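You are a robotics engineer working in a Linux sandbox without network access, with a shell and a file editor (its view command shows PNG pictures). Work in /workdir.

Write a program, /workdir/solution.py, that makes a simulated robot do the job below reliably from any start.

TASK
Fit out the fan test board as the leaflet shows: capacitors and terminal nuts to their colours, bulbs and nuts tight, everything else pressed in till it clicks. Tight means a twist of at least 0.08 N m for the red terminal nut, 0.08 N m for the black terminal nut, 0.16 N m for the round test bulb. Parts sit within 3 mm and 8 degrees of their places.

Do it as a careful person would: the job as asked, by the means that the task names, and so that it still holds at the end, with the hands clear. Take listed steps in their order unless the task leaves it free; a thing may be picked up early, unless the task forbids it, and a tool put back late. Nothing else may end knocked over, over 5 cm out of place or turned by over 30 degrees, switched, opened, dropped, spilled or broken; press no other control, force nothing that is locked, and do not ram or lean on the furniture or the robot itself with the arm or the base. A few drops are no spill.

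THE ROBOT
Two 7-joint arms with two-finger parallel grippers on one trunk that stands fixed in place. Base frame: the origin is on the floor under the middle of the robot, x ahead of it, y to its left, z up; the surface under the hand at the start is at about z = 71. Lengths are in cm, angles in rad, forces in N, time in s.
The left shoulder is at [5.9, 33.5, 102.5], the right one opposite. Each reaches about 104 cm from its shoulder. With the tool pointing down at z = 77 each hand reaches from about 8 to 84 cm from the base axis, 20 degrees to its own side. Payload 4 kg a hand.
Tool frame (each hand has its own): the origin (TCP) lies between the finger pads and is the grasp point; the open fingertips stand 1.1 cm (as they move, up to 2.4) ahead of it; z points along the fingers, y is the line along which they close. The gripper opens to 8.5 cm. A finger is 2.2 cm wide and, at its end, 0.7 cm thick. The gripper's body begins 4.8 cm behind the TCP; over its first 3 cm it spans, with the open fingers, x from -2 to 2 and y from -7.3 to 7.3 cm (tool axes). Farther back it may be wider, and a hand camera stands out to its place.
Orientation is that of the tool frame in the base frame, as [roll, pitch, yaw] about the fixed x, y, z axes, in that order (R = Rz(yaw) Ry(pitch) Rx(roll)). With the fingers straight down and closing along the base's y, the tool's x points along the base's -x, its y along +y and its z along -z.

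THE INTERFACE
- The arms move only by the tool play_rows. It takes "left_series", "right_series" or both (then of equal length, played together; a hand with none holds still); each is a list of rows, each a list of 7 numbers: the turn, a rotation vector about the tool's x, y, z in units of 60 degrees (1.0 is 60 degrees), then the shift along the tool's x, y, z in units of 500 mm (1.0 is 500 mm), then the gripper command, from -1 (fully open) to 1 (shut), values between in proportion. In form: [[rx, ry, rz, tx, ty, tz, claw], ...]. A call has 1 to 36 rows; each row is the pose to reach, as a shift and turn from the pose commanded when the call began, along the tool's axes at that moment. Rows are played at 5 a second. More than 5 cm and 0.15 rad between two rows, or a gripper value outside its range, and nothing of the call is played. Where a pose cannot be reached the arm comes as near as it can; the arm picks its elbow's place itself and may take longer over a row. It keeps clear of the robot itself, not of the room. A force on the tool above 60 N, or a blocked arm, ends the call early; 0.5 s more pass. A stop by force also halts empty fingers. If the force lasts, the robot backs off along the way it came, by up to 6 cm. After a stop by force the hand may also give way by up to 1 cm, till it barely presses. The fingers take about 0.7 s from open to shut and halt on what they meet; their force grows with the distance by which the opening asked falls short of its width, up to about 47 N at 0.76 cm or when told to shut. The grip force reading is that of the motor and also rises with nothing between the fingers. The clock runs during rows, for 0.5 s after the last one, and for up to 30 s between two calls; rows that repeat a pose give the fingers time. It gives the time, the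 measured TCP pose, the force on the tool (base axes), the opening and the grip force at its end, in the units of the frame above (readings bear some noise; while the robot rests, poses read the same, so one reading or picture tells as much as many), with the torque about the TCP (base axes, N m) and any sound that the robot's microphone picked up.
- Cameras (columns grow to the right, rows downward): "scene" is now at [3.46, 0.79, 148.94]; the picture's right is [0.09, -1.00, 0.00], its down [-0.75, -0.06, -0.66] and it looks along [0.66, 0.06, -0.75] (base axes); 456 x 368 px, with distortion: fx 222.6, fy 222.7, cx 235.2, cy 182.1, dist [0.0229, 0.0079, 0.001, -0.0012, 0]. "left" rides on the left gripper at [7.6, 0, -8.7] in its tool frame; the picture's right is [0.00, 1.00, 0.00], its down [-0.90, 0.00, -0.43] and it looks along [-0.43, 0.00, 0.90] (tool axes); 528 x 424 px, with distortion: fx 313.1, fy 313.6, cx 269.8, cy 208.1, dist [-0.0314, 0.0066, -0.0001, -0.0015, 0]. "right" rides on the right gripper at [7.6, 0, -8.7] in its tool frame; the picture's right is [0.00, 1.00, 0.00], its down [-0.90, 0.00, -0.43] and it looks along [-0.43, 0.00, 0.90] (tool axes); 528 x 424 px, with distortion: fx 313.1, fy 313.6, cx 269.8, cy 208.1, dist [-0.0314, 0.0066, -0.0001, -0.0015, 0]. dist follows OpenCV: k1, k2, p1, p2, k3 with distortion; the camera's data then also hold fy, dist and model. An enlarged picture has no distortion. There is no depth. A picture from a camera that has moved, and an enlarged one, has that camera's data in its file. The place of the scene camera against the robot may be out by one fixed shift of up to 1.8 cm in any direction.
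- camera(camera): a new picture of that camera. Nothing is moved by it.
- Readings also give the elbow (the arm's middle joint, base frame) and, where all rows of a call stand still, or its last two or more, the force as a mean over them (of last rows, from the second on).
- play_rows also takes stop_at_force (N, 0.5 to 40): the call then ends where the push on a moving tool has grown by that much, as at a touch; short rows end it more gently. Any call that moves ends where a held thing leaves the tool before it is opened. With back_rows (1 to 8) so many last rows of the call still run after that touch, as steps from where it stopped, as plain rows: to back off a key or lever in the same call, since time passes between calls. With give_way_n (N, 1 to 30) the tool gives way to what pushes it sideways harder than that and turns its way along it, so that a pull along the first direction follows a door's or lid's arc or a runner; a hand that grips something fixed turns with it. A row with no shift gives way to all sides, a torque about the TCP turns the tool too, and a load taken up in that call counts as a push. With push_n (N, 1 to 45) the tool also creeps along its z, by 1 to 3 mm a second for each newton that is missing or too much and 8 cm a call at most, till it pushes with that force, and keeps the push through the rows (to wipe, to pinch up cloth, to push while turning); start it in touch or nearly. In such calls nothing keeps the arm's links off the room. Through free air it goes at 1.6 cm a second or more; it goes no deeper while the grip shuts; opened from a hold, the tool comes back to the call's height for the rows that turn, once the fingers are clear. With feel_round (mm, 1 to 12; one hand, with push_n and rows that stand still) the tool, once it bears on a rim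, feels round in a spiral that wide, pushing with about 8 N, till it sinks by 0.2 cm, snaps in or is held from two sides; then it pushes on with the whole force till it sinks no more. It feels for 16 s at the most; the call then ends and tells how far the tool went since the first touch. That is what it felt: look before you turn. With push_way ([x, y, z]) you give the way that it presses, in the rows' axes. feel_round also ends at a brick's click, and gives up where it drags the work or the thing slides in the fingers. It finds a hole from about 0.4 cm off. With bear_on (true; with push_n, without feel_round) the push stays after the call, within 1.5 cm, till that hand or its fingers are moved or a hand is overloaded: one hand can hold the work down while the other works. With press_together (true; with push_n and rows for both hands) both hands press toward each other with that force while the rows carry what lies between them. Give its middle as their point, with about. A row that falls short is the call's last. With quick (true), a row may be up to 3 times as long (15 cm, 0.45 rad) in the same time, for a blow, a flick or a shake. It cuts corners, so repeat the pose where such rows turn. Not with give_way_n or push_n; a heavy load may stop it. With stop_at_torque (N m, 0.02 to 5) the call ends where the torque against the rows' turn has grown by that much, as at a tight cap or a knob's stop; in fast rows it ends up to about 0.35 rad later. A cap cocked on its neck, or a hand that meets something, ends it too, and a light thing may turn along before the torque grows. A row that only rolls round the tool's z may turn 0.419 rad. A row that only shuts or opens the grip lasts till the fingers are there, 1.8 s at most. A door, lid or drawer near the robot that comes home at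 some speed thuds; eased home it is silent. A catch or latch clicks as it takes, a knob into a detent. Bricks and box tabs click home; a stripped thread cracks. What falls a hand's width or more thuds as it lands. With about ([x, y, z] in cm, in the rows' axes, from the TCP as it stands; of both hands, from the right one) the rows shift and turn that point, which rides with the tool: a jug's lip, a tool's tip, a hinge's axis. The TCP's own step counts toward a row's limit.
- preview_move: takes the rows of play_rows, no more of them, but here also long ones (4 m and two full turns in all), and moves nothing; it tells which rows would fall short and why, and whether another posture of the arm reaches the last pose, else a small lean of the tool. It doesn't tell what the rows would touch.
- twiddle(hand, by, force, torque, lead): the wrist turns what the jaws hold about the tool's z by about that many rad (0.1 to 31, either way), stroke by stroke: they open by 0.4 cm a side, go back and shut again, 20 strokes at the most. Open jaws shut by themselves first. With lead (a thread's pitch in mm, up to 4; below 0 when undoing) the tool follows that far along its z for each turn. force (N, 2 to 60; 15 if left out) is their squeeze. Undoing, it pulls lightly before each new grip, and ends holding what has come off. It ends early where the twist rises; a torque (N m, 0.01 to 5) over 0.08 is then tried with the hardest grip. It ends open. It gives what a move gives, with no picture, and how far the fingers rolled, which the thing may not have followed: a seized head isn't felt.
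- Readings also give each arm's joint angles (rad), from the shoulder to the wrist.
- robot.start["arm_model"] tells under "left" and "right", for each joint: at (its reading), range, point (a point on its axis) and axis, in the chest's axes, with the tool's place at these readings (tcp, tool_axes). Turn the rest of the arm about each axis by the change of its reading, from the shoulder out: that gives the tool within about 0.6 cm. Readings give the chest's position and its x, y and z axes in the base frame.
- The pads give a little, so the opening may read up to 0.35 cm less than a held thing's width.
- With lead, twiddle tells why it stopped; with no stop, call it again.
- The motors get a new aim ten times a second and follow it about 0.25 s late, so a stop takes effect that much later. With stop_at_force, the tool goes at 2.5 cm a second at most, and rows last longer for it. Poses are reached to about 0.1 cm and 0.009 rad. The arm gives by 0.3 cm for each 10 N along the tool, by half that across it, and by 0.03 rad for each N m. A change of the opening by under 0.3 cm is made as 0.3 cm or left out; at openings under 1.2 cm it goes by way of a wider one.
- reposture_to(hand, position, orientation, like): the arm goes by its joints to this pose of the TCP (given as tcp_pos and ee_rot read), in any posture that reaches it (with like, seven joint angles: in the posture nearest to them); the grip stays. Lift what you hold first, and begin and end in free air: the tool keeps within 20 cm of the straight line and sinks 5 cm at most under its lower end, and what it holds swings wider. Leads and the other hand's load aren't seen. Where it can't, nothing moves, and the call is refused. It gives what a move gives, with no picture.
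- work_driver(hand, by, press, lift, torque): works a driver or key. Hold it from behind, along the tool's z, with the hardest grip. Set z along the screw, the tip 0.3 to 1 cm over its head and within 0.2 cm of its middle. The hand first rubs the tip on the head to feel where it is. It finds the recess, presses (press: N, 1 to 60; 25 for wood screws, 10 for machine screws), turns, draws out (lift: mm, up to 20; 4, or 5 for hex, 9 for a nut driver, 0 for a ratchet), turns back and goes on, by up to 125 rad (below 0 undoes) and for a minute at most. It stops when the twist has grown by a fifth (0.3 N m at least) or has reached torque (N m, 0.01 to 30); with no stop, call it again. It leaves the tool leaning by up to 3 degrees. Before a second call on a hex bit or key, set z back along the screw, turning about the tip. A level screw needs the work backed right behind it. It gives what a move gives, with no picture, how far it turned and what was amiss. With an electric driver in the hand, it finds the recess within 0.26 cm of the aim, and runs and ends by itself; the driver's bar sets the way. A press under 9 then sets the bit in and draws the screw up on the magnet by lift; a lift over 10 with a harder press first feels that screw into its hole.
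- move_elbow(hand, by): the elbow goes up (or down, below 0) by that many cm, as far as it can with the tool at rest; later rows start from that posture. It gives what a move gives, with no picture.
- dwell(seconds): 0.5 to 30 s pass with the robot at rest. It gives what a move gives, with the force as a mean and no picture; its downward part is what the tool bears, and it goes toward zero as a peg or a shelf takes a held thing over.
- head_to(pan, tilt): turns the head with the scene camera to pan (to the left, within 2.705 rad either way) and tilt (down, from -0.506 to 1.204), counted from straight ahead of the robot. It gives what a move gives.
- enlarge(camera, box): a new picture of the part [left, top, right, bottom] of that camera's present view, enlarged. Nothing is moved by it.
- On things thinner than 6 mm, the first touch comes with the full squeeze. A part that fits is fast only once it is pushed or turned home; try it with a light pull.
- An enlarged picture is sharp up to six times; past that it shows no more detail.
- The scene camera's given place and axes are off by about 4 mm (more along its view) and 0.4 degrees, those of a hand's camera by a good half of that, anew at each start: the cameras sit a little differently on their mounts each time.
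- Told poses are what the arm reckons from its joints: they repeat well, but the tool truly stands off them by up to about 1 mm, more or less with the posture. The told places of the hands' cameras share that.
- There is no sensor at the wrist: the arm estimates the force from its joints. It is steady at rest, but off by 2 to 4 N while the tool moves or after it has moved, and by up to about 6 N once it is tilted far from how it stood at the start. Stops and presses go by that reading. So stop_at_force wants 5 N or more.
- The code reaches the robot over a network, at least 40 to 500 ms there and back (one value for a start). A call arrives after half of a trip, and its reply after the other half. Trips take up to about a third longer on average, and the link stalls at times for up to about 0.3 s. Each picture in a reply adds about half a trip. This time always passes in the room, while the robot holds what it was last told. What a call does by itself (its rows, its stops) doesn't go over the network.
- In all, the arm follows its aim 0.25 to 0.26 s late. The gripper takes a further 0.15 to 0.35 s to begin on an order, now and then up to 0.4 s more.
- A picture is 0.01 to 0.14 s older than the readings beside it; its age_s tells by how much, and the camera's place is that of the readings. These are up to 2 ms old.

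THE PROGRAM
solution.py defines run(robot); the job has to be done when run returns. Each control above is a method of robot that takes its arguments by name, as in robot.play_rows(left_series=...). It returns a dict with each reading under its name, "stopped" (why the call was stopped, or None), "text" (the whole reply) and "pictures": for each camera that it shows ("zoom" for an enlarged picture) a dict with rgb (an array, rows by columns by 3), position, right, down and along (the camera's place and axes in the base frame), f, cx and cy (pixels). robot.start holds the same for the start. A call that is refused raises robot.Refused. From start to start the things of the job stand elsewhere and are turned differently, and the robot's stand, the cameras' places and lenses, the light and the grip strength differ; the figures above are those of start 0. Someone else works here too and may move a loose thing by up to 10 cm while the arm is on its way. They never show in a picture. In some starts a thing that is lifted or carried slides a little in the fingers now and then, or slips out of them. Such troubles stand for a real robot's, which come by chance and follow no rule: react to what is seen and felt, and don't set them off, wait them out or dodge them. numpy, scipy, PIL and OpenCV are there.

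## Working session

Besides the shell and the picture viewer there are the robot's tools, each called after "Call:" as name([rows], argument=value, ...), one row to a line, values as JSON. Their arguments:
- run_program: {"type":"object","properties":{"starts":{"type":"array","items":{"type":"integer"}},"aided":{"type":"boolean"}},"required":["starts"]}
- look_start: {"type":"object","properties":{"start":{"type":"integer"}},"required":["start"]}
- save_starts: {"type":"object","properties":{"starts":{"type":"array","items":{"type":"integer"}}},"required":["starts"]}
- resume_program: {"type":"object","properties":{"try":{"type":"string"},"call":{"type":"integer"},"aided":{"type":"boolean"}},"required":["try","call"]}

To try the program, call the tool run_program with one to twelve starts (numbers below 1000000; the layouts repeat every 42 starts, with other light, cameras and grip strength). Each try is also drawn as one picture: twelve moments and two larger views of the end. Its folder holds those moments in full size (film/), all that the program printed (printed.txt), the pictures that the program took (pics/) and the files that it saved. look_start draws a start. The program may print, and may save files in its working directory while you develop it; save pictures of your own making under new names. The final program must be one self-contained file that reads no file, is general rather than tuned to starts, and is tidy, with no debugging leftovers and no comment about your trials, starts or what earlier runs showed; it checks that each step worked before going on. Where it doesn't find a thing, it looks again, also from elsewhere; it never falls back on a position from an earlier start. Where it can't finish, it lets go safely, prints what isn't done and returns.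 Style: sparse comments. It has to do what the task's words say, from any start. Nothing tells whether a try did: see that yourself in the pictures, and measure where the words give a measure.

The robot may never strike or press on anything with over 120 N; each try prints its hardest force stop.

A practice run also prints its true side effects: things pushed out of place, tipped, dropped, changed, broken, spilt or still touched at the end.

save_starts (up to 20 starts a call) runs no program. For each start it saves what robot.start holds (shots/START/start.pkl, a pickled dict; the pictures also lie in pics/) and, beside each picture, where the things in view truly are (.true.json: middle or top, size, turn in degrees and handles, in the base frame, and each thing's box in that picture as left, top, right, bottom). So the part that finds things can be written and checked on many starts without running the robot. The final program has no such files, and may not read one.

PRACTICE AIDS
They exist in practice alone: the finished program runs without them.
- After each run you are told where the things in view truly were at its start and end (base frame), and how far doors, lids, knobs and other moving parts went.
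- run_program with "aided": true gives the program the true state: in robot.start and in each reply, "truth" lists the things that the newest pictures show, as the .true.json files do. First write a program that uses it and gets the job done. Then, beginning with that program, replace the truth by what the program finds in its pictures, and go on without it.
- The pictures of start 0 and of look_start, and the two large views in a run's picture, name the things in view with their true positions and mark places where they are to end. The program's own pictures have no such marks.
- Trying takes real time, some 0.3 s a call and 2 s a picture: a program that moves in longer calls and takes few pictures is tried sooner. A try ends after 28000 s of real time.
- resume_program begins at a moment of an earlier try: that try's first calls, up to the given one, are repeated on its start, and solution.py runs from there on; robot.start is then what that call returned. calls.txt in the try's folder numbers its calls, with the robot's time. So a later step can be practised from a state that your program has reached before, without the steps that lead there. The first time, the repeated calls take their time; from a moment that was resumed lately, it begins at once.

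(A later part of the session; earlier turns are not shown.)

```bash
cd /workdir; cat > dev/lg.sh <<'EOF'
#!/bin/bash
# lg.sh folder [from] [to]
grep -v "found\|calib\| board 0\.[3-6]\| aim \|Not done\|{'stops so far': [0-9]*}$\|play_rows  {'heard': 'snap', 'stops\|STROKE" /workdir/runs/$1/log.txt | awk -v a=${2:-0} -v b=${3:-99999} '$1>=a && $1<=b' | awk '!($2=="in" && $5<1.25 && $4>0.2)' | sed 's/array(//g; s/  */ /g' | cut -c1-${W:-125}
EOF
chmod +x dev/lg.sh; for k in 0 5 7 16; do echo "=== $k"; dev/lg.sh 018_start$k | grep -v "sees 0\.[4-9]"; done
```

```text
=== 0
 0.0 board 0.23 [60.78 -0.07 75.52]
 91.3 ===== 0 rocker at (0.0, -0.4) on the board cpu 35 real 183
 91.3 > pick right 0.8 w 4.0 ([ 56.1, -28.2, 75.6]), 'tilt', 5) 0.5
 117.8 sees 0.0 [0.02 0.01]
 117.8 SETBACK the rocker is not where it was
 132.2 inspect [ 56.15 -28.38 71. ] missing []
 132.2 > pick right 3.0 w 4.0 ([ 54.2, -33.2, 74.4]), 'tilt', 3) 0.5
 147.2 > hand over left 2.9 w 2.2 0.5
 163.8 taker sees 0.38 [-0.09 -0.12 -0.04]
 177.5 in hand 0.15 1.05 [0.01 0.05 0.06] [ 0.2 -0.3 0.2]
 177.5 > insert left 0.6 w 2.2 ([60.5, -1.5, 78.3]), 'tilt', 0) 0.5
 189.7 TOUCH rocker -0.63 of 1.1 [0.05 0.01]
 191.9 PUSHED rocker [ 0.05 -0.01 -0.13] True
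 196.6 ===== 1 rocker at (0.0, -4.7) on the board cpu 43 real 287
 196.6 > pick right 3.4 w 4.0 ([ 56.9, -20.8, 74.3]), 'tilt', 5) 0.5
 207.1 sees 0.36 [0.11 0.02]
 214.9 in hand 0.25 1.43 [-0.08 -0. 0.08] [-0.4 5.9 0.4]
 214.9 > hand over left 3.1 w 2.2 0.5
 241.8 > insert left 0.9 w 2.2 ([60.5, -5.6, 78.3]), 'tilt', 0) 0.5
 246.6 board 0.16 [-0.06 -0.04 -0.05] 0.0
 251.6 TOUCH rocker -0.34 of 1.1 [-0.02 0.04]
 253.8 PUSHED rocker [ 0.01 -0.01 0.32] False
 260.7 STANDS rocker 0.49 [-0.01 -0.01 0.34] [-0. -0.1 -0.3]
 267.8 THUMB rocker left 0 35 [ 0.08 -0.12 0.4 ] False [-10.3 9. 34.9]
 270.0 THUMB rocker left 0 45 [ 0.09 -0.09 -0.04] True [-15. 13.1 45.5]
 273.5 ===== 2 rocker at (0.0, -9.0) on the board cpu 48 real 374
 273.5 > pick right 3.9 w 4.0 ([ 68.9, -45.7, 74.4]), 'tilt', 19) 0.5
 290.1 in hand 0.5 1.27 [-0.02 0. 0.15] [-0. -0.5 -0. ]
 290.1 > hand over left 3.3 w 2.2 0.5
 316.2 > insert left 1.1 w 2.2 ([ 60.5, -10. , 78.3]), 'tilt', 1) 0.5
 321.8 board 0.22 [-0.01 0.02 -0.03] -0.1
 327.4 TOUCH rocker -0.46 of 1.1 [-0.03 -0.07]
 329.6 PUSHED rocker [-0.03 -0.02 -0.14] True
 334.2 ===== 3 rocker at (0.0, -13.3) on the board cpu 51 real 447
 334.2 > pick right 3.9 w 2.2 ([ 65.2, -27.3, 74.7]), 'tilt', 14) 0.5
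 351.9 > hand over left 3.7 w 4.0 0.5
 369.4 taker sees 0.26 [-0.06 -0.09 -0.02]
 386.2 in hand 0.05 1.29 [0. 0. 0.04] [ 0. -0.2 -0.1]
 386.2 > insert left 1.1 w 4.0 ([ 60.4, -13.7, 78.2]), 'tilt', 15) 0.5
 400.1 TOUCH rocker 0.37 of 1.1 [-0.04 -0.04]
 404.6 FELT -0.28 [ 0.01 -0.05]
 406.5 in hand 0.27 1.29 [-0.58 0. 0.18] [ -0.1 -14.1 0.1]
 407.9 > insert left 1.4 w 4.0 ([ 60.4, -13.5, 78.4]), 'tilt', 29) 0.5
 409.5 in hand 0.25 1.46 [0.39 0.04 0.12] [-0. 14.1 0.1]
 409.5 > insert left 1.0 w 4.0 ([ 60.5, -13.8, 78.6]), 'tilt', 15) 0.5
 418.8 TOUCH rocker 0.03 of 1.1 [ 0.08 -0.05]
 436.4 ! left play_rows {'the left tool went since the first touch': [-0.19, 0.03, -0.01]}
 438.5 FELT -0.69 [-0.15 0.05]
 440.7 PUSHED rocker [-0.13 -0.04 0.37] False
 442.7 in hand 0.19 1.04 [-0.02 -0. -0.03] [-0. -0. 0.]
 455.4 STANDS rocker 0.29 [-0.01 -0. 0.68] [ 0.1 0. -0.6]
 462.7 THUMB rocker right 0 35 [ 0.11 0.09 -0.02] False [-7.3 -3.6 34.8]
 464.9 THUMB rocker right 0 45 [ 0.12 0.1 -0.02] False [-10.8 -5.3 46.1]
 469.8 STANDS rocker 0.31 [-0.01 0.02 0.36] [-0.3 0. -0.4]
 469.8 SETBACK the rocker does not click
 471.9 STANDS rocker 0.31 [-0.01 0.01 0.36] [-0.2 0. -0.4]
 479.2 THUMB rocker right 0 35 [ 0.04 0.03 -0.02] False [-9.5 -4.4 34.8]
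 481.5 THUMB rocker right 0 45 [ 0.05 0.04 -0.02] False [-12.4 -5.9 44.6]
 486.3 STANDS rocker 0.32 [-0. 0.02 0.36] [-0.3 0. -0.3]
 486.3 SETBACK the rocker does not click
 488.3 STANDS rocker 0.31 [-0.01 0.02 0.35] [-0.3 0.1 -0.3]
 495.4 THUMB rocker right 0 35 [ 0.01 0.06 -0.03] False [-10.2 -5.1 33.8]
 497.6 THUMB rocker right 0 45 [ 0.01 0.07 -0.03] False [-13.8 -7. 45.2]
 502.6 STANDS rocker 0.3 [-0.01 0.02 0.34] [-0.2 0.1 -0.3]
 502.6 SETBACK the rocker does not click
 504.6 STANDS rocker 0.32 [-0.01 0.01 0.31] [-0.1 0.1 -0.4]
 511.9 THUMB rocker right 0 35 [ 0.06 0.08 -0.01] False [-8.4 -3.3 34.5]
 514.1 THUMB rocker right 0 45 [ 0.06 0.08 -0.01] False [-11.4 -5.1 44.2]
 519.0 STANDS rocker 0.31 [-0. 0. 0.37] [-0.1 0. -0.3]
 519.0 SETBACK the rocker does not click
 521.0 STANDS rocker 0.32 [-0. 0.01 0.36] [-0.1 0.1 -0.3]
 528.5 THUMB rocker right 0 35 [ 0.08 0.05 -0.03] False [-9.4 -5.1 35.4]
 530.8 THUMB rocker right 0 45 [ 0.08 0.05 -0.03] False [-12.3 -5.5 45.1]
 535.6 STANDS rocker 0.31 [-0.01 0.01 0.34] [-0.1 0.1 -0.3]
 535.6 SETBACK the rocker does not click
 537.6 STANDS rocker 0.31 [-0.01 0.01 0.34] [-0.1 0.1 -0.3]
 545.1 THUMB rocker right 0 35 [ 0.05 0.04 -0.03] False [-10.7 -4.7 34. ]
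 547.3 THUMB rocker right 0 45 [ 0.05 0.05 -0.03] False [-14.3 -6.6 45.5]
 552.2 STANDS rocker 0.31 [-0.01 0.01 0.34] [-0.1 0.1 -0.3]
 552.2 SETBACK the rocker does not click
 554.2 STANDS rocker 0.32 [-0.01 0. 0.34] [ 0. 0.1 -0.4]
 561.7 THUMB rocker right 0 35 [ 0.05 -0.02 -0.03] False [-9.4 -6.1 34.7]
 563.9 THUMB rocker right 0 45 [ 0.05 -0.02 -0.03] False [-12.5 -7.6 44.7]
 568.6 STANDS rocker 0.31 [-0.01 0.01 0.34] [-0.1 0. -0.3]
 568.6 SETBACK the rocker does not click
 570.6 STANDS rocker 0.32 [-0. 0.02 0.36] [-0.3 0.1 -0.2]
 578.0 THUMB rocker right 0 35 [-0.01 0.09 -0. ] False [-10.4 -4.4 34. ]
 580.2 THUMB rocker right 0 45 [-0.01 0.09 -0.01] False [-14.1 -6.3 45.6]
 585.1 STANDS rocker 0.31 [-0.01 -0. 0.35] [ 0.1 0.1 -0.4]
 585.1 SETBACK the rocker does not click
 585.1 ===== 4 regulator at (0.0, 11.2) on the board cpu 60 real 809
 585.1 > pick right 1.1 w 4.4 ([ 50.1, -25.9, 75.4]), 'tilt', 2) 0.5
 597.6 > insert right 0.8 w 4.4 ([60.6, 10.1, 78.1]), 'tilt', 0) 0.5
 610.4 TOUCH regulator -0.68 of 1.1 [-0.05 0.02]
 612.6 PUSHED regulator [ 0. 0.01 -0.18] True
 617.3 ===== 5 knob at (0.0, 11.2) on the board cpu 62 real 859
 617.3 > pick left 1.4 w 2.54 ([ 43.8, -17.6, 74.3]), 'tilt', 9) 0.5
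 635.6 > insert left 1.1 w 2.54 ([60.6, 10.7, 79.9]), 'tilt', 15) 0.5
 650.1 TOUCH knob -0.89 of 1.1 [ 0.02 -0.06]
 652.4 PUSHED knob [ 0.06 -0.07 0.17] False
 659.4 board 0.73 [-0.02 -0.01 0.03] -0.4
 659.4 STANDS knob 0.69 [-0.04 -0.02 0.15] [ 0.3 0. -0.4]
 666.6 THUMB knob left 0 35 [ 0.05 -0.01 -0.02] True [-11.8 6.5 34.9]
 670.0 ===== 20 None cpu 65 real 936
 673.7 END cpu 65 real 940
=== 5
 106.7 ===== 6 lens at (0.0, 5.0) on the board cpu 36 real 193
 106.7 > pick right 4.8 w 1.2 ([ 59.8, -26. , 74.4]), 'tilt', 0) 0.5
 141.5 > hand over left 3.9 w 1.7 0.5
 174.1 > insert left 1.6 w 1.7 ([65.5, 14. , 78.4]), 'tilt', 0) 0.5
 190.9 TOUCH lens -0.87 of 1.0 [0.02 0.02]
 194.1 ===== 7 white capacitor at (7.2, -0.4) on the board cpu 39 real 274
 194.1 ways [(inf, 'white capacitor'), (inf, 'white capacitor'), (8.2, 'yellow capacitor')]
 194.1 > shift right 2.5 w 4.6 ([ 77.7, -12.7, 73.7]), 'tilt', 15) 0.5
 214.6 > set down right 1.2 w 4.6 ([ 61.5, -19. , 74.3]), 'tilt', 0) 0.5
 229.7 > pick right 4.2 w 2.4 ([ 80.4, -14. , 74. ]), 'tilt', 16) 0.5
 242.1 > hand over left 3.1 w 2.4 0.5
 277.8 > insert left 0.9 w 2.4 ([72.5, 8.4, 80.4]), 'tilt', 16) 0.5
 295.2 TOUCH white capacitor -0.71 of 1.4 [ 0.03 -0.03]
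 297.7 PUSHED white capacitor [ 0.03 -0.02 0.15] True
 303.5 ===== 20 None cpu 44 real 390
 308.3 END cpu 44 real 393
=== 7
 96.2 ===== 11 fuse at (-7.2, 4.6) on the board cpu 35 real 190
 96.2 > pick left 1.0 w 2.0 ([50.4, 12.4, 75.7]), 'tilt', 1) 0.5
 130.9 > insert left 1.1 w 2.0 ([48.3, -6.5, 79.6]), 'tilt', 0) 0.5
 136.6 board 0.72 [0.02 0.04 0.01] 0.0
 142.2 TOUCH fuse -0.54 of 1.1 [0.04 0.04]
 144.4 PUSHED fuse [ 0.09 -0.02 -0.05] True
 150.0 ===== 12 fuse at (-7.2, 8.8) on the board cpu 37 real 239
 150.0 > pick right 3.7 w 4.6 ([43.3, 10.8, 74.4]), 'tilt', 4) 0.5
 170.1 > hand over left 3.3 w 2.0 0.5
 201.3 > insert left 1.1 w 2.0 ([48.3, -2.2, 79.7]), 'tilt', 0) 0.5
 213.2 TOUCH fuse -0.53 of 1.1 [0.06 0.03]
 215.4 PUSHED fuse [ 0.04 -0.03 0.03] True
 221.0 ===== 13 fuse at (-7.2, 13.0) on the board cpu 40 real 317
 221.0 ways [(inf, 'fuse'), (inf, 'fuse'), (9.0, 'link'), (inf, 'red nut')]
 221.0 > shift left 2.3 w 3.2 ([39.4, 27. , 74.4]), 'tilt', 5) 0.5
 235.3 in hand 0.55 1.34 [ 0.29 0.04 -0.2 ] [ 0. 8.1 -0.3]
 255.2 inspect [40.64 10.94 71.02] missing []
 255.2 > pick left 5.0 w 4.6 ([43.8, 29. , 74.7]), 'tilt', 34) 0.5
 271.9 > hand over right 3.3 w 2.0 0.5
 285.8 taker sees 0.37 [ 0.02 -0.08 0.01]
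 300.9 > insert right 1.0 w 2.0 ([48.3, 1.9, 79.7]), 'tilt', 0) 0.5
 316.1 TOUCH fuse -0.53 of 1.1 [0.03 0. ]
 318.4 PUSHED fuse [0.06 0.01 0.01] True
 323.5 ===== 20 None cpu 47 real 431
 329.8 END cpu 47 real 435
=== 16
 0.0 board 0.24 [67.12 -2.6 75.51]
 109.2 ===== 11 fuse at (-7.2, 4.6) on the board cpu 35 real 194
 109.2 > pick left 3.5 w 4.6 ([48.7, 31.5, 74.4]), 'tilt', 12) 0.5
 141.0 > hand over right 2.9 w 2.0 0.5
 173.2 in hand 0.14 1.6 [-0.53 0.03 0.31] [0.1 4.2 0.1]
 173.2 > insert right 1.1 w 2.0 ([57.6, 3.5, 79.8]), 'tilt', 4) 0.5
 185.6 in hand 0.37 2.65 [ 0.7 -0.01 -0.3 ] [ 0.3 -1. -0.5]
 185.6 > insert right 2.0 w 2.0 ([58.4, 3.5, 79.6]), 'tilt', 3) 0.5
 197.7 TOUCH fuse 0.08 of 1.1 [0.05 0.05]
 206.0 FELT -0.59 [-0.15 0.05]
 208.5 PUSHED fuse [ 0.01 0.06 -0.03] True
 214.5 ===== 12 fuse at (-7.2, 8.8) on the board cpu 40 real 304
 214.5 > pick left 6.1 w 4.6 ([57.1, 27.5, 74.6]), 'tilt', 45) 0.5
 235.7 > hand over right 3.5 w 2.0 0.5
 254.2 taker sees 0.26 [0.03 0.05 0.02]
 270.7 > insert right 1.1 w 2.0 ([58.4, 7.7, 79.5]), 'tilt', 0) 0.5
 287.2 TOUCH fuse -0.56 of 1.1 [ 0.08 -0.03]
 289.7 PUSHED fuse [ 0.13 -0.02 -0. ] True
 295.3 ===== 13 fuse at (-7.2, 13.0) on the board cpu 43 real 393
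 295.3 ways [(8.0, 'fuse'), (9.6, 'fuse'), (6.8, 'link'), (10.5, 'red nut')]
 295.3 > shift left 1.6 w 3.2 ([54.2, 31.6, 74.7]), 'tilt', 4) 0.5
 317.4 in hand 0.52 1.27 [0.01 0.03 0.03] [ 0.1 -0.1 -0.2]
 317.4 > set down left 0.8 w 3.2 ([51.6, 27.5, 74.2]), 'tilt', 0) 0.5
 329.6 > pick left 3.7 w 4.6 ([54.5, 37.3, 74.2]), 'tilt', 13) 0.5
 343.3 > hand over right 3.4 w 2.0 0.5
 357.7 taker sees 0.32 [-0.03 -0. -0.02]
 374.5 in hand 0.2 1.21 [0.03 0.01 0.06] [-0. 0. 0.1]
 374.5 > insert right 1.2 w 2.0 ([58.2, 12. , 79.6]), 'tilt', 0) 0.5
 389.5 TOUCH fuse 0.08 of 1.1 [ 0.03 -0.06]
 403.8 FELT -0.49 [-0.01 -0.11]
 406.3 PUSHED fuse [ 0.08 -0.05 0.03] True
 411.9 ===== 14 link at (-7.2, -0.4) on the board cpu 48 real 526
 411.9 > pick left 3.4 w 3.2 ([51.6, 28.2, 74.2]), 'tilt', 0) 0.5
 432.2 > hand over right 3.1 w 1.4 0.5
 436.9 in hand 0.5 1.42 [ 0.41 -0.02 -0.48] [-0. 1.2 -0.1]
 436.9 > hand over right 3.1 w 1.4 0.5
 450.4 taker sees 0.24 [0.06 0.25 0.02]
 465.7 > insert right 0.4 w 1.4 ([58.2, -1.4, 78.5]), 'tilt', 0) 0.5
 469.5 in hand 0.5 1.34 [-0.2 -0.01 0.36] [ 0. -1.8 -0.1]
 469.5 > insert right 0.5 w 1.4 ([58.3, -1.4, 78.9]), 'tilt', 2) 0.5
 482.0 TOUCH link -0.1 of 1.3 [0.03 0.06]
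 490.5 FELT -1.1 [-0.13 0.08]
 493.1 PUSHED link [-0.06 0.08 0.14] False
 501.6 STANDS link 0.53 [0. 0.01 0.28] [-0.2 -0. 0.1]
 510.6 THUMB link right 0 35 [0.06 0. 0.22] True [-10.4 -3.8 36.1]
 514.8 ===== 15 link at (-7.2, -4.7) on the board cpu 52 real 657
 514.8 > pick right 3.4 w 3.2 ([48.7, 11. , 73.6]), 'tilt', 1) 0.5
 531.2 > hand over left 3.0 w 1.4 0.5
 567.5 > insert left 0.4 w 1.4 ([58.3, -5.8, 78.4]), 'tilt', 0) 0.5
 584.5 TOUCH link 0.06 of 1.3 [ 0.01 -0.05]
 591.9 FELT -0.94 [0.05 0.2 ]
 594.4 PUSHED link [0.03 0.13 0.34] False
 602.9 STANDS link 0.57 [ 0.01 -0. 0.34] [ 0.1 0.1 -0.1]
 611.8 THUMB link left 0 35 [-0.06 -0.01 0.26] True [-7.8 8.8 35.2]
 615.9 ===== 20 None cpu 55 real 802
 622.2 END cpu 55 real 809
```

```bash
cd /workdir; cat dev/b_models.py; sed -n 1,302p dev/c_vision.py | sed -n 1,190p
```

```text
# ---------------------------------------------------------------- the things of the job

ROW = 7.2
BAYS = -0.4 - 4.3 * np.arange(4)
FUSE_BAYS = 4.6 + 4.2 * np.arange(3)
SOCKETS = (5.5, 12.2)
RING_COLOURS = ("white", "yellow", "blue", "green")
TABLE_HEIGHT, BOARD_HEIGHT, MAT_HEIGHT = 71.0, 4.5, 0.8


def board_shape():
    """Origin in the middle of the plate's top, x away from the robot."""
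    s = Shape(0.3).block((22, 32, BOARD_HEIGHT), (0, 0, -BOARD_HEIGHT / 2), "any", edges=False)
    s.window((22, 32), (0, 0, 0), "plate", 0.6, 2.0).window((4.02, 4.42), (0, 11.2, 0), "brown", 0.1, 1.2)
    s.disc(0.6, 0.01, "any", (0, 5)).disc(0.9, 0.01, "any", (0, 5))
    for y, colour in zip(BAYS, RING_COLOURS):
        s.window((4.02, 2.22), (0, y, 0), "brown", 0.1, 1.1)
        s.lathe([(1.5, 0), (1.5, 1.4)], colour, (ROW, y), bare=(0, 2)).disc(1.22, 1.4, "any", (ROW, y))
    for y, x in itertools.product(BAYS[:2], (-0.95, 0.95)):
        s.disc(0.19, 0.01, "any", (x - ROW, y)).disc(0.41, 0.01, "brass", (x - ROW, y))
    for y, colour in zip(BAYS[2:], ("red", "black")):
        s.lathe([(1.1, 0), (1.1, 0.65)], colour, (-ROW, y)).lathe([(0.3, 0.65), (0.3, 2.1)], "brass", (-ROW, y))
    for y in FUSE_BAYS:
        s.block((5.2, 2.4, 1.4), (-ROW, y, 0.7), "any", edges=False)
        s.window((5.2, 2.4), (-ROW, y, 1.4), "white", 0.4, 1.2)
    for y in SOCKETS:
        s.lathe([(2.7, 0), (2.7, 0.4)], "white", (ROW, y)).lathe([(1.9, 0.4), (1.9, 2.95)], "white", (ROW, y), bare=(2,))
        s.disc(1.47, 2.95, "any", (ROW, y))
    return s.finish()


def rocker_shape():
    s = Shape().block((4.0, 2.2, 2.6), (0, 0, 1.3), "white", 0.06)
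    for k in (-1, 1):
        s.block((1.5, 1.6, 0.6), (0.8 * k, 0, 2.7), "white", R=turn(-0.13 * k * EY))
    return s.finish()


def regulator_shape():
    s = Shape().block((4.0, 4.4, 2.6), (0, 0, 1.3), "cream", 0.06)
    return s.lathe([(0.3, 2.6), (0.3, 3.8)], "steel").finish()


def knob_shape():
    s = Shape(0.18).lathe([(1.3, 0), (1.24, 1.6), (1.04, 1.8)], "black", bare=(3,))
    return s.disc(0.79, 1.8, "white", weight=3).finish()


def lens_shape():
    s = Shape(0.14).lathe([(0.5, 0), (0.6, 0.1), (0.6, 1.0)], "black")
    return s.lathe([(0.85, 1.0), (0.85, 2.0), (0.62, 2.45), (0.1, 2.6)], "red").finish()


def capacitor_shape(colour):
    s = Shape().lathe([(1.2, 0), (1.2, 4.4), (1.0, 4.6)], colour, bare=(0, 3))
    return s.disc(0.98, 4.6, "dark", weight=8).disc(0.98, 0, colour, up=-1, weight=8, rim=False).finish()


def fuse_shape():
    s = Shape(0.2).block((4.6, 2.0, 1.4), (0, 0, 0.7), "white", 0.3).block((3.4, 1.2, 1.6), (0, 0, 1.6), "white", 0.3)
    for x in (-1.4, 1.4):
        s.block((0.8, 0.12, 1.3), (x, 0, -0.45), "brass")
    return s.finish()


def link_shape():
    s = Shape(0.18).block((3.2, 1.4, 2.2), (0, 0, 1.1), "black", 0.25)
    for x in (-0.95, 0.95):
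        s.lathe([(0.08, -1.3), (0.19, -1.1), (0.19, 0.1)], "brass", (x, 0))
    return s.finish()


def nut_shape(colour):
    s = Shape(0.18).lathe([(1.22, 0), (1.22, 1.6)], colour)
    return s.disc(0.39, 1.6, "any").disc(0.39, 0, "any", up=-1).finish()


def bulb_shape():
    s = Shape(0.3).lathe([(0.6, 0), (1.3, 0.5), (1.3, 2.3)], "steel").lathe([(1.3, 2.3), (1.65, 4.0)], "white")
    return s.ball(2.25, 5.35, "white").finish()


MAT_SIZE = (27.0, 25.5)
HOLDERS = {"lens": [(-7.5, -7.5)], "fuse": [(0.5, -8), (0.5, 0), (0.5, 8)], "link": [(-8, 3.5), (-8, 9.5)],
           "bulb": [(9.5, -5), (9.5, 5)]}


def mat_shape(side):
    """Origin in the middle of the top; the holders stand on it."""
    s = Shape(0.4).block((*MAT_SIZE, MAT_HEIGHT), (0, 0, -MAT_HEIGHT / 2), "any", edges=False)
    s.window(MAT_SIZE, (0, 0, 0), "mat", 0.3, 2.5)
    if side == "right":
        return s.block((2.6, 2.6, 1.05), (*HOLDERS["lens"][0], 0.525), "brown", 0.1).finish()
    for (x, y), (dx, length) in itertools.product(HOLDERS["fuse"], ((-2.12, 0.4), (0, 1.6), (2.12, 0.4))):
        s.block((length, 1.6, 1.3), (x + dx, y, 0.65), "brown", 0.08)
    for at in HOLDERS["link"]:
        s.block((3.4, 1.6, 1.3), (*at, 0.65), "brown", 0.1)
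    for at in HOLDERS["bulb"]:
        s.lathe([(1.97, 0), (1.97, 2.0)], "brown", at, bare=(0, 2))
    return s.finish()


def fingertip(opening):
    """How far the fingertips stand ahead of the TCP."""
    return 1.08 + 0.95 * (np.sqrt(5.715 ** 2 - (opening / 2 - 0.49) ** 2) - 4.3)


def hand_boxes(opening):
    """The gripper as boxes (size, centre, axes) in the tool frame, the fingers first."""
    def bar(a, b, width, thickness):
        a, b = np.array([0, *a]), np.array([0, *b])
        return (width, thickness, np.linalg.norm(b - a) + 0.6 * thickness), (a + b) / 2, frame(b - a, np.cross(b - a, EX))

    h, t, crank, level = opening / 2, fingertip(opening), (8.5 - opening) / 8.5 * 0.8 - 0.12, np.eye(3)
    boxes = []
    for s in (-1, 1):
        heel, knee = (s * (h + 2.57), t - 5.1), (s * (3.06 + 3.17 * np.cos(crank)), 3.17 * np.sin(crank) - 8.36)
        boxes += [((2.2, 0.75, 3.75), (0, s * (h + 0.375), t - 1.875), level),
                  ((1.4, 0.6, 3.95), (0, s * (h + 1.0), t - 2.325), level),
                  bar((s * (h + 0.9), t - 4.2), heel, 2.7, 1.5), bar((s * (h + 0.8), t - 4.5), (s * 1.32, -7.76), 3.9, 1.2),
                  bar(heel, knee, 2.7, 1.4), bar(knee, (s * 3.06, -8.36), 2.0, 1.4)]
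    boxes += [((4.0, 7.5, 4), (0, 0, -8.6), level), ((7.2, 7.2, 5), (0, 0, -11.4), level),
              ((8.4, 8.4, 16), (0, 0, -22), level), ((2.6, 2.6, 2.6), (8.2, 0, -9.9), turn(-0.445 * EY)),
              ((4.6, 1.2, 1.0), (5.4, 0, -11.6), turn(-0.5 * EY)), ((4.4, 9.2, 2.6), (6, 0, -15.4), level),
              ((2.2, 3.6, 3.8), (-4.9, 0, -10), level)]
    return [tuple(np.array(v, float) for v in box) for box in boxes]


@functools.lru_cache(None)
def hand_shape(opening):
    s = Shape()
    for size, centre, R in hand_boxes(opening)[:13]:
        s.block(size, centre, "any", R=R, edges=False)
    return s.finish()


UPRIGHT, ON_SIDE, ON_END, UPSIDE_DOWN = np.eye(3), turn(90 * DEG * EX), turn(90 * DEG * EY), turn(180 * DEG * EX)


class Kind:
    """A sort of part, with the ways it may lie: the usual ones and those after a fall."""

    def __init__(self, name, shape, colour, is_round, usual, fallen, in_holder=None):
        self.name, self.shape, self.colour, self.round = name, shape, COLOURS.index(colour), is_round
        self.family = name.split()[-1]
        self.usual, self.rests, self.in_holder = usual, usual + fallen, in_holder
        self.twins = pose(yaws(15 if is_round else 180))
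        inside = np.stack(np.meshgrid(*[np.arange(a + 0.1, b, 0.25) for a, b in zip(shape.low, shape.high)]), -1)
        self.core = inside[shape.distance(inside) < -0.2]

    def differ(self, A, B):
        """The shift and the turn between two poses, leaving out what makes no difference to the part."""
        turned = angle(A[:3, 2], B[:3, 2]) if self.round else min(gap(A @ S, B)[1] for S in self.twins)
        return np.linalg.norm(apply(A, self.shape.middle) - apply(B, self.shape.middle)), turned


KINDS = {k.name: k for k in [
    Kind("rocker", rocker_shape(), "white", False, [UPRIGHT, ON_SIDE], [ON_END, UPSIDE_DOWN]),
    Kind("regulator", regulator_shape(), "cream", False, [UPRIGHT], [ON_SIDE, ON_END, turn(148 * DEG * EX)]),
    Kind("knob", knob_shape(), "black", True, [UPRIGHT], [ON_SIDE, UPSIDE_DOWN]),
    Kind("lens", lens_shape(), "red", True, [ON_SIDE], [UPRIGHT], 0.05),
    *[Kind(c + " capacitor", capacitor_shape(c), c, True, [ON_SIDE, UPRIGHT], [UPSIDE_DOWN]) for c in RING_COLOURS],
    Kind("fuse", fuse_shape(), "white", False, [ON_SIDE], [ON_END, UPSIDE_DOWN, turn(48 * DEG * EX)], 1.3),
    Kind("link", link_shape(), "black", False, [ON_SIDE], [ON_END, UPSIDE_DOWN], 1.3),
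    *[Kind(c + " nut", nut_shape(c), c, True, [UPRIGHT], [ON_SIDE]) for c in ("red", "black")],
    Kind("bulb", bulb_shape(), "white", True, [turn(79 * DEG * EX)], [], 0.1)]}
BOARD, MATS = board_shape(), {side: mat_shape(side) for side in ("right", "left")}


# ---------------------------------------------------------------- vision

def colour_table():
    r, g, b = np.meshgrid(*[np.arange(4.0, 256, 8) + 10] * 3, indexing="ij")
    rg, gb, light = np.log(r / g).ravel(), np.log(g / b).ravel(), np.log((r + g + b) / 3).ravel()
    grain = 3 / np.exp(light) + 0.11 * ((np.maximum(r, g).ravel() - 238) / 16).clip(0, 1)
    table = []
    for u, v, su, sv, dark, bright in PALETTE.values():
        far = ((rg - u) / np.hypot(su, grain)) ** 2 + ((gb - v) / np.hypot(sv, grain)) ** 2
        beyond = np.maximum(np.log(dark + 10) - light, light - np.log(bright + 10)).clip(0) / 0.15
        table.append(1 / (1 + (far / 2.5) ** 2 + beyond ** 2))
    return np.array(table, np.float32)


LIKE = colour_table()
DEBUG = []  #D


def colour_index(rgb):
    k = np.minimum(rgb, 255).astype(np.int32) >> 3
    return (k[..., 0] << 10) + (k[..., 1] << 5) + k[..., 2]


class View:
    """An undistorted picture with its camera's pose and what stood before the lens."""

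    def __init__(self, picture, T=None, balance=(1, 1, 1), blinds=()):
        self.f, self.centre = picture["f"], np.array([picture["cx"], picture["cy"]])
        self.T = told_pose(picture) if T is None else T
        self.blinds = list(blinds)
        rgb = picture["rgb"]
        if "dist" in picture:
            told, wanted = (np.c_[np.diag([self.f, fy, 1])[:, :2], [*self.centre, 1]] for fy in (picture["fy"], self.f))
            rgb = cv2.undistort(rgb, told, np.array(picture["dist"]), None, wanted)
        self.rgb = cv2.GaussianBlur(rgb.astype(np.float32) * np.float32(balance), (0, 0), 0.7)
        self.size = np.array(rgb.shape[1::-1])

    @property
    def eye(self):
        return self.T[:3, 3]

    def project(self, P):
        c = (P - self.eye) @ self.T[:3, :3]
        return c[..., :2] / np.maximum(c[..., 2:], 0.1) * self.f + self.centre

    def shows(self, uv, border=5):
        return ((uv > border) & (uv < self.size - border)).all(-1)

    def sample(self, uv):
        grid = np.float32(uv.reshape(len(uv), -1, 2))
        return cv2.remap(self.rgb, grid, None, cv2.INTER_LINEAR, borderMode=cv2.BORDER_REPLICATE).reshape(
            *uv.shape[:-1], 3)

    def colours(self, P):
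        return self.sample(self.project(P)) if len(P) else np.zeros((0, 3))

    def likeness(self, P, colour):
        return LIKE[colour, colour_index(self.colours(P))]

    def clear(self, P, others, margin=-0.08):
        """Which points are in the picture and hidden by none of the other things."""
        seen = self.shows(self.project(P))
        for shape, T in [*self.blinds, *others]:
            back = inv(T)
            seen[seen] = ~shape.hides(apply(back, P[seen]), apply(back, self.eye), margin)
        return seen


def told_pose(picture):
    return pose(turn(rotvec(np.stack([picture[k] for k in ("right", "down", "along")], 1))), picture["position"])


def in_line(shape, T, view, others):
    """Those of the other things that stand near the line of sight."""
    to = apply(T, shape.middle) - view.eye
    return [(s, U) for s, U in others if U is not T
            and np.linalg.norm(np.cross(apply(U, s.middle) - view.eye, unit(to))) < s.reach + shape.reach]


def open_edges(shape, T, view, others, every):
    eye = apply(inv(T), view.eye)
    P, M, role, _ = shape.contour(eye, every)
    seen = role > 0
    lifted = P[seen] + M[seen] * 0.04 * (role[seen] == 3)[:, None] + unit(eye - P[seen]) * 0.15
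    seen[seen] = ~shape.hides(lifted, eye) & view.clear(apply(T, lifted), others)
    return seen


def find_edges(view, X, M, role, colour, span):
    """For each model edge point, how far out along its normal the picture's edge lies, and how sure that is."""
    pixel = np.linalg.norm(X - view.eye, axis=1).mean() / view.f
    n = int(np.clip(span / pixel, 3, 12))
    step = max(pixel, span / n)
    s = np.arange(-n - 3, n + 4) * step
    uv = view.project(X)
    across = (view.project(X + 0.01 * M) - uv) * 100
    along = unit(across[:, ::-1] * [1, -1]) * 1.5 * step / pixel
    line = uv[:, None] + across[:, None] * s[:, None]
    profile = view.sample(line[:, None] + along[:, None, None] * np.array([-1, 0, 1])[:, None, None]).mean(1)
    rise = np.linalg.norm(profile[:, 2:] - profile[:, :-2], axis=-1)
    a, b, c = rise[:, 1:-3], rise[:, 2:-2], rise[:, 3:-1]
    like = LIKE[colour[:, None], colour_index(profile)]
    inner, outer = np.maximum(like[:, :-6], like[:, 1:-5]), np.minimum(like[:, 6:], like[:, 5:-1])
    tint = (0.15 + 0.85 * inner) * np.where(role[:, None] == 1, 0.15 + 0.85 * outer,
                                            1 - 0.5 * outer * (colour[:, None] > 0))
    contrast = b / (profile[:, 3:-3].mean(-1) + 30)
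    worth = ((b >= c) & (b > a)) * tint * ((contrast - 0.03) / 0.15).clip(0, 1)
    k = (worth * contrast ** 0.3 * np.exp(-0.5 * (s[3:-3] / (0.7 * span + 0.5 * pixel)) ** 2)).argmax(1)
    i = np.arange(len(X))
    offset = s[3:-3][k] + step * (0.5 * (a - c)[i, k] / np.minimum((a - 2 * b + c)[i, k], -1e-6)).clip(-1, 1)
    return offset, worth[i, k] * view.shows(line[i, k + 3]), pixel


def belief(shift_by, turn_by, axes=np.eye(3)):
    """The information matrix of a pose known to within these shifts and turns about the given axes."""
    info = np.zeros((6, 6))
    for k, spread in ((0, shift_by), (3, turn_by)):
        info[k:k + 3, k:k + 3] = axes / (np.ones(3) * spread) ** 2 @ axes.T
    return info


def fit(shape, T, views, spans, info, others=(), every=1, play=0.04, mount=None):
    """Moves the shape onto the pictures' edges. With mount, the cameras' common error is solved for too."""
    first, nudges = T, np.zeros((len(views), 2))
    others = [in_line(shape, T, v, others) for v in views]
    size, drift = 12 + 2 * len(views), np.zeros(6)
    for n, span in enumerate(spans):
        if n % 3 == 0:
            seen = [open_edges(shape, T, v, o, every) for v, o in zip(views, others)]
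        centre, rows = apply(T, shape.middle), [np.zeros((0, size + 3))]
        for k, view in enumerate(views):
            U = moved(T, view.T[:3, :2] @ nudges[k])
            P, M, role, colour = shape.contour(apply(inv(U), view.eye), every)
            use = seen[k] & (role > 0)
            if use.sum() < 3:
                continue
            X, M, axes = apply(U, P[use]), M[use] @ T[:3, :3].T, view.T[:3, :3]
            offset, worth, pixel = find_edges(view, X, M, role[use], colour[use], span)
            row = np.zeros((len(X), size + 3))
            row[:, :3], row[:, 3:6] = M, np.cross(X - centre, M)
            row[:, 6:9], row[:, 9:12] = -M @ axes, -np.cross(X - view.eye, M) @ axes
            row[:, 12 + 2 * k:14 + 2 * k] = M @ axes[:, :2]
            row[:, -3], row[:, -1] = offset, 0.3 * span + 0.5 * pixel
            row[:, -2] = worth * np.where(role[use] == 1, 0.3, 1) * every / (pixel + 0.04 + 0.3 * span) ** 2
            rows.append(row)
        rows = np.vstack(rows)
        J, (offset, worth, scale) = rows[:, :size], rows[:, size:].T
        prior = np.diag(np.r_[np.zeros(6), np.full(6, 1e12 if mount is None else 0), np.full(size - 12, play ** -2)])
        prior[:6, :6] = info
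        prior[6:12, 6:12] += 0 if mount is None else mount
        pull = -prior @ np.r_[centre - apply(first, shape.middle), rotvec(T[:3, :3] @ first[:3, :3].T), drift,
                              nudges.ravel()]
        d, weight = np.zeros(size), worth
        for _ in range(4):
            d = np.linalg.solve(J.T @ (J * weight[:, None]) + prior, J.T @ (weight * offset) + pull)
            weight = worth / (1 + ((offset - J @ d) / scale) ** 2) ** 2
        T = pose(turn(d[3:6]), centre + d[:3]) @ moved(T, -centre)
        nudges += d[12:].reshape(-1, 2)
        if mount is not None:
            drift += d[6:12]
            for view in views:
                view.T = view.T @ pose(turn(d[9:12]), d[6:9])
    return T


def evidence(shape, T, views, others=(), colour=None, crease=0.15):
    """How well the pictures bear out the shape at this pose, from 0 to 1, and how much edge it explains."""
    edge, skin, spill = np.zeros((3, 2)) + [0, 2]
    for view in views:
        near, eye = in_line(shape, T, view, others), apply(inv(T), view.eye)
        seen = open_edges(shape, T, view, near, 1)
        if seen.sum() < 3:
            continue
        P, M, role, hue = (a[seen] for a in shape.contour(eye))
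        X, M = apply(T, P), M @ T[:3, :3].T
        offset, worth, pixel = find_edges(view, X, M, role, hue, 0.12)
        weight = np.where(role == 1, crease, 1)
        edge += weight @ (worth ** 0.5 * np.exp(-(offset / (0.07 + 0.6 * pixel)) ** 2)), weight.sum()
        beside = (X + M * (0.15 + 2 * pixel))[(role == 3) & (hue == colour)]
        beside = beside[view.clear(beside, near)]
        spill += view.likeness(beside, colour).sum(), len(beside)
        P, hue = shape.skin[:, :3], shape.skin[:, 6].astype(int)
        facing = (unit(eye - P) * shape.skin[:, 3:6]).sum(1)
        use = (facing > 0.15) & ~shape.hides(P + unit(eye - P) * 0.1, eye) & view.clear(apply(T, P), near)
        weight = (facing * shape.skin[:, 7])[use]
        skin += weight @ view.likeness(apply(T, P[use]), hue[use]), weight.sum()
    DEBUG[:] = edge[0] / edge[1], skin[0] / skin[1], spill[0] / spill[1], edge[1]  #D
    return edge[0] / (edge[1] + 3) * skin[0] / skin[1] * (1 - 0.3 * spill[0] / spill[1]), edge[0]
```

```bash
cd /workdir; sed -n 190,302p dev/c_vision.py | head -30; cat dev/e_bench.py; cat dev/off.py
```

```text
    return edge[0] / (edge[1] + 3) * skin[0] / skin[1] * (1 - 0.3 * spill[0] / spill[1]), edge[0]


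def judge(shape, T, views, others=(), colour=None):
    return evidence(shape, T, views, others, colour)[0]


class Cues:
    """Maps of a picture for the search: one for each colour and one for each direction of edge."""

    PAD, BINS = 70, 8

    def __init__(self, view, slack):
        self.view = view
        layers = [LIKE[k, colour_index(view.rgb)] for k in range(len(COLOURS))]
        gx, gy = (cv2.Sobel(view.rgb, cv2.CV_32F, *d, scale=0.25) for d in ((1, 0), (0, 1)))
        xx, xy, yy = (gx * gx).sum(2), (gx * gy).sum(2), (gy * gy).sum(2)
        strength = ((np.sqrt(xx + yy) / (view.rgb.mean(2) + 30) - 0.04) / 0.25).clip(0, 1)
        heading = 0.5 * np.arctan2(2 * xy, xx - yy)
        for k in range(self.BINS):
            layers.append(strength * np.cos(heading - np.float32(k * np.pi / self.BINS)) ** 8)
        free = np.ones(view.rgb.shape[:2], np.uint8)
        for shape, T in view.blinds:
            for corners in shape.corners:
                if (apply(inv(view.T) @ T, corners)[:, 2] > 1).all():
                    cv2.fillConvexPoly(free, cv2.convexHull(np.int32(view.project(apply(T, corners)))), 0)
        self.free = np.pad(cv2.erode(free, np.ones((5, 5), np.uint8)), self.PAD) > 0
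        self.maps = np.stack([np.where(self.free, np.pad(cv2.GaussianBlur(m, (0, 0), slack), self.PAD) * 255, 70)
                              .astype(np.uint8) for m in layers])



# ---------------------------------------------------------------- what stands where

class Part:
    """One of the twenty parts. T is its pose while it lies loose, bay its pose on the board once it is fitted."""

    def __init__(self, kind):
        self.kind, self.shape = kind, kind.shape
        self.T = self.bay = self.last_seen = None
        self.held, self.astray, self.setbacks, self.bad_holds = False, False, 0, []

    @property
    def centre(self):
        return apply(self.T, self.shape.middle)

    def lose(self):
        self.last_seen, self.T, self.bay = self.centre, None, None
        self.held, self.astray, self.setbacks = False, True, self.setbacks + 1


def leaflet_shape():
    """The room that the leaflet and its stand take up behind the board."""
    s = Shape()
    s._hull(np.array([(x, y, z) for y in (-25.1, 17.5) for x, z in ((20, -4.5), (20, -3.9), (34.7, 22.8), (42, -4.5))]))
    return s.finish()


LEAFLET = leaflet_shape()


def overlap(kind, T, things):
    """The share of the part's core that lies inside other things."""
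    P = apply(T, kind.core)
    inside = np.zeros(len(P), bool)
    for shape, U in things:
        if np.linalg.norm(apply(U, shape.middle) - P[0]) < shape.reach + 2 * kind.shape.reach:
            inside |= shape.distance(apply(inv(U), P)) < -0.1
    return inside.mean()


class Bench:
    """The board, the two mats and the parts, as last seen."""

    def __init__(self, names):
        self.parts = [Part(KINDS[name]) for name in names]
        self.board = self.origin = None
        self.mats = {}

    @property
    def table(self):
        return self.board[2, 3] - BOARD_HEIGHT

    def loose(self):
        return [p for p in self.parts if p.T is not None and p.bay is None and not p.held]

    def things(self, *skip):
        return [(BOARD, self.board), (LEAFLET, self.origin), *[(MATS[side], T) for side, T in self.mats.items()],
                *[(p.shape, self.board @ p.bay) for p in self.parts if p.bay is not None and p not in skip],
                *[(p.shape, p.T) for p in self.loose() if p not in skip]]

    def grounds(self, centre, radius, on_board):
        """Free points of the table, the mats and perhaps the plate around a spot, grouped by how a part leans there."""
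        P = grid([*centre[:2], self.table], radius, 0.25)
        x, y, _ = apply(inv(self.origin), P).T
        P = P[(x > -23) & (y > -50) & ((x < 20) | (np.abs(y + 3.8) > 21))]
        over = (np.abs(apply(inv(self.board), P)[:, :2]) < (11.3, 16.3)).all(1)
        P[over, 2] = self.board[2, 3]
        P = P if on_board else P[~over]
        for shape, T in self.things():
            if shape.reach < 5:
                near = np.nonzero(np.linalg.norm(P - apply(T, shape.middle), axis=1) < shape.reach)[0]
                P = np.delete(P, near[shape.distance(apply(inv(T), P[near] + 1.1 * EZ)) < 0], 0)
        slopes = []
        for T in self.mats.values():
            beyond = apply(inv(T), P)[:, [0, 1, 0, 1]] * (1, 1, -1, -1) - np.tile(MAT_SIZE, 2) / 2
            for k, out in enumerate((EX, EY, -EX, -EY)):
                edge = (beyond.argmax(1) == k) & (np.abs(beyond[:, k] - 0.5) < 1.2) & (P[:, 2] < T[2, 3])
                slopes.append((about(T[:3, :3] @ np.cross(EZ, out), 18 * DEG),
                               P[edge] + np.outer(MAT_HEIGHT - 0.33 * beyond[edge, k], EZ)))
            P[:, 2] = np.maximum(P[:, 2], T[2, 3] * (beyond.max(1) < 0.2))
        return [(UPRIGHT, P), *slopes]

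    def places(self, kind, grounds, fallen):
        places = [(rest, *ground) for rest in (kind.rests if fallen else kind.usual) for ground in grounds]
        mat = self.mats.get("right" if kind.name == "lens" else "left")
        if kind.in_holder and mat is not None:
            spots = [grid(apply(mat, np.array([*at, kind.in_holder + kind.shape.low[2]])), 1.25 * (kind.name == "link"), 0.25)
                     for at in HOLDERS[kind.name]]
            places.append((UPRIGHT, UPRIGHT, np.vstack(spots)))
        return places

    def settle(self, kind, T, views, others, rough=True):
        """Fits a guess to the pictures that show it; gives its score and its pose."""
        top = apply(T, kind.shape.middle)[None] + 0.5 * EZ
        views = [v for v in views if v.clear(top, [(BOARD, self.board)] * int(top[0, 2] < self.board[2, 3]))[0]]
        if len(views) < 2:
            return None, T
        if rough:
            T = fit(kind.shape, T, views, (0.45, 0.35, 0.25), belief((1, 1, 0.1), (0.025, 0.025, 0.3)), others, 3)
        T = fit(kind.shape, T, views, (0.3, 0.2, 0.15, 0.1), belief((1, 1, 0.4), (0.15, 0.15, 0.3)), others, 2)
        return judge(kind.shape, T, views, others, kind.colour), T

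    def sort_out(self, views, centre, radius, wanted, fallen):
        """Checks the parts that the pictures should show, then seeks the missing ones of the wanted kinds."""
        for part in self.loose():
            score, T = self.settle(part.kind, part.T, views, self.things(part), False)
            if score is not None:
                part.last_seen, part.T = part.centre, T if score > SURE else None
        missing = [p for p in self.parts if p.T is None and p.bay is None and not p.held and p.kind.name in wanted]
        if not missing:
            return
        cues, known, found = [Cues(v, 1.0) for v in views], self.things(), []
        grounds = self.grounds(centre, radius, fallen)
        for kind in dict.fromkeys(p.kind for p in missing):
            count = sum(p.kind is kind for p in missing)
            tries = guesses(kind, self.places(kind, grounds, fallen), cues, 8 + 5 * count + 6 * fallen)
            found += [(*self.settle(kind, T, views, known), kind) for T in tries]
        found = [f for f in found if f[0]]
        while missing and found:
            found.sort(key=lambda f: f[0])
            score, T, kind = found.pop()
            if score < DOUBTFUL:
                break
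            part = next((p for p in missing if p.kind is kind), None)
            if part and overlap(kind, T, self.things()) < (0.25 if kind.name == "bulb" else 0.1):
                part.T = T
                missing.remove(part)
                part.score = score  #D
        self.left_over = found  #D
        for part in self.loose():
            part.T = self.settle(part.kind, part.T, views, self.things(part), False)[1]


SURE, DOUBTFUL = 0.3, 0.22
CLOSE_UP = (0.2, 0.14, 0.1, 0.07, 0.05)


def merit(kind, T, view, others):
    """Ranks poses of a part in one close picture: by how well they fit and by how much they explain."""
    score, amount = evidence(kind.shape, T, [view], others, kind.colour, 0.5)
    return score * amount ** 0.5


def right_way_round(kind, T, view, others):
    """The pose, turned end over end if the picture plainly shows the part that way."""
    length = {"capacitor": 4.6, "rocker": 2.6}.get(kind.family, 0)
    facing = max(unit(view.eye - apply(T, z * EZ)) @ T[:3, 2] * out for z, out in ((0, -1), (length, 1)))
    if not length or kind.round and facing < 0.3:
        return T
    flipped = T @ pose(about(EY, np.pi), length * EZ)
    flipped = fit(kind.shape, flipped, [view], (0.5, 0.35) + CLOSE_UP, belief(0.2, 0.02), others, play=0.005)
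    return flipped if merit(kind, flipped, view, others) > 1.3 * merit(kind, T, view, others) + 0.3 else T


def fit_held(kind, believed, tool, width, view, others, margin):
    """The pose of a held part: as believed, unless one that has slid in the fingers fits better by the margin."""
    shape, axes, across = kind.shape, tool[:3, :3], 0.15 if kind.name == "bulb" else 0.015
    tight = belief((0.1, 0.06, 0.15), (across, max(across, 0.025), across), axes)
    loose = belief((0.4, 0.06, 0.4), (across, 0.25, across), axes)
    stayed = fit(shape, believed, [view], CLOSE_UP, tight, others, play=0.005)
    if kind.round:
        stayed = right_way_round(kind, stayed, view, others)

    def rank(T):
        return merit(kind, T, view, others) / (1 + 0.2 * kind.differ(T, stayed)[1])

    pivot = tool @ shift(z=fingertip(width) - 0.6)
    tries = [pivot @ pose(about(EY, a * DEG), (x, 0, z)) @ inv(pivot) @ stayed
             for a in (0, -15, 15, -32, 32, -55, 55) for x, z in ((0, 0), (0, 0.6), (0.6, 0), (-0.6, 0), (0, -0.6))]
    tries = sorted((fit(shape, T, [view], (0.45, 0.3, 0.2), loose, others, 2, 0.005) for T in tries), key=rank)
    slid = max((fit(shape, T, [view], CLOSE_UP, loose, others, play=0.005) for T in tries[-5:]), key=rank)
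    RATIO[:] = [rank(slid) / (rank(stayed) + 1e-9)]  #D
    return slid if rank(slid) > margin * rank(stayed) else stayed


RATIO = []  #D
"""offline Fitter from a state file: F=fitter(start,'runs/.../stateNN.pkl')"""
import os; os.environ['PARTS']='a_geom b_models c_vision d_arm e_bench f_plan g_job'
exec(open('/workdir/dev/lib.py').read())
def note(*a): print(*a)
class FakeRobot:
    Refused=KeyError
    def __init__(s,k): s.start=pickle.load(open(f'/workdir/shots/{k%42}/start.pkl','rb'))
def fitter(k,path):
    f=Fitter(FakeRobot(k)); d,b=pickle.load(open(path,'rb')),f.bench
    b.board,b.origin,b.mats=d['board'],d['origin'],d['mats']
    for p,v in zip(b.parts,d['parts']): p.T,p.bay,p.last_seen,p.setbacks=v
    for j,(k,done) in zip(f.jobs,d['jobs']): j.part,j.done=None if k is None else b.parts[k],done
    return f
SH={k.name:k.shape for k in KINDS.values()}; SH.update(board=BOARD,leaflet=LEAFLET,**MATS)
def saved(path):
    d=pickle.load(open(path,'rb')); v=View.__new__(View); v.f,v.centre,v.T=d['f'],d['centre'],d['T']; v.rgb=np.float32(cv2.imdecode(d['png'],1)); v.size=np.array(v.rgb.shape[1::-1])
    v.blinds=[(SH[s] if isinstance(s,str) else hand_shape(s),T) for s,T in d['blinds']]
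    return v,d['items'],[(SH[s],T) for s,T in d['others']]
```

```bash
cd /workdir; ls runs/018_start17/dbg/*.jpg | awk -F/ '{print $NF}' | awk '$1>"0195" && $1<"0535"' | tr '\n' ' '; ls runs/018_start0/dbg/*.jpg | awk -F/ '{print $NF}' | awk '$1>"0100" && $1<"0480"' | tr '\n' ' '
```

```text
0198.8_024_hand.jpg 0198.8_025_board.jpg 0202.1_026_hand.jpg 0209.3_027_hand.jpg 0209.3_028_board.jpg 0211.9_029_hand.jpg 0211.9_030_board.jpg 0222.8_031_hand.jpg 0228.2_032_board.jpg 0228.2_033_stands.jpg 0252.9_034_pick.jpg 0261.0_035_hand.jpg 0265.9_036_hand.jpg 0282.9_037_pick.jpg 0291.7_038_hand.jpg 0294.7_039_hand.jpg 0294.7_040_board.jpg 0297.3_041_hand.jpg 0297.3_042_board.jpg 0328.0_043_board.jpg 0328.0_044_stands.jpg 0499.7_045_board.jpg 0499.7_046_stands.jpg 0511.4_047_inspect.jpg 0511.4_048_inspect.jpg 0511.4_049_inspect.jpg 0511.4_050_inspect.jpg 0517.4_051_pick.jpg 0526.0_052_hand.jpg 0529.0_053_hand.jpg 0534.0_054_hand.jpg 0117.8_015_pick.jpg 0132.2_016_inspect.jpg 0132.2_017_inspect.jpg 0132.2_018_inspect.jpg 0132.2_019_inspect.jpg 0139.2_020_pick.jpg 0147.2_021_hand.jpg 0152.3_022_hand.jpg 0163.8_023_taker.jpg 0177.5_024_hand.jpg 0182.1_025_hand.jpg 0182.1_026_board.jpg 0184.3_027_hand.jpg 0184.3_028_board.jpg 0207.1_029_pick.jpg 0214.9_030_hand.jpg 0219.2_031_hand.jpg 0228.7_032_taker.jpg 0241.8_033_hand.jpg 0244.4_034_hand.jpg 0244.4_035_board.jpg 0246.6_036_hand.jpg 0246.6_037_board.jpg 0255.8_038_hand.jpg 0260.7_039_board.jpg 0260.7_040_stands.jpg 0281.9_041_pick.jpg 0290.1_042_hand.jpg 0294.0_043_hand.jpg 0303.3_044_taker.jpg 0316.2_045_hand.jpg 0319.6_046_hand.jpg 0319.6_047_board.jpg 0321.8_048_hand.jpg 0321.8_049_board.jpg 0343.8_050_pick.jpg 0351.9_051_hand.jpg 0359.7_052_hand.jpg 0369.4_053_taker.jpg 0386.2_054_hand.jpg 0393.6_055_hand.jpg 0393.6_056_board.jpg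 0395.7_057_hand.jpg 0395.7_058_board.jpg 0406.5_059_hand.jpg 0409.5_060_hand.jpg 0411.5_061_hand.jpg 0411.5_062_board.jpg 0413.9_063_hand.jpg 0413.9_064_board.jpg 0442.7_065_hand.jpg 0455.4_066_board.jpg 0455.4_067_stands.jpg 0469.8_068_board.jpg 0469.8_069_stands.jpg 0471.9_070_board.jpg 0471.9_071_stands.jpg 
```

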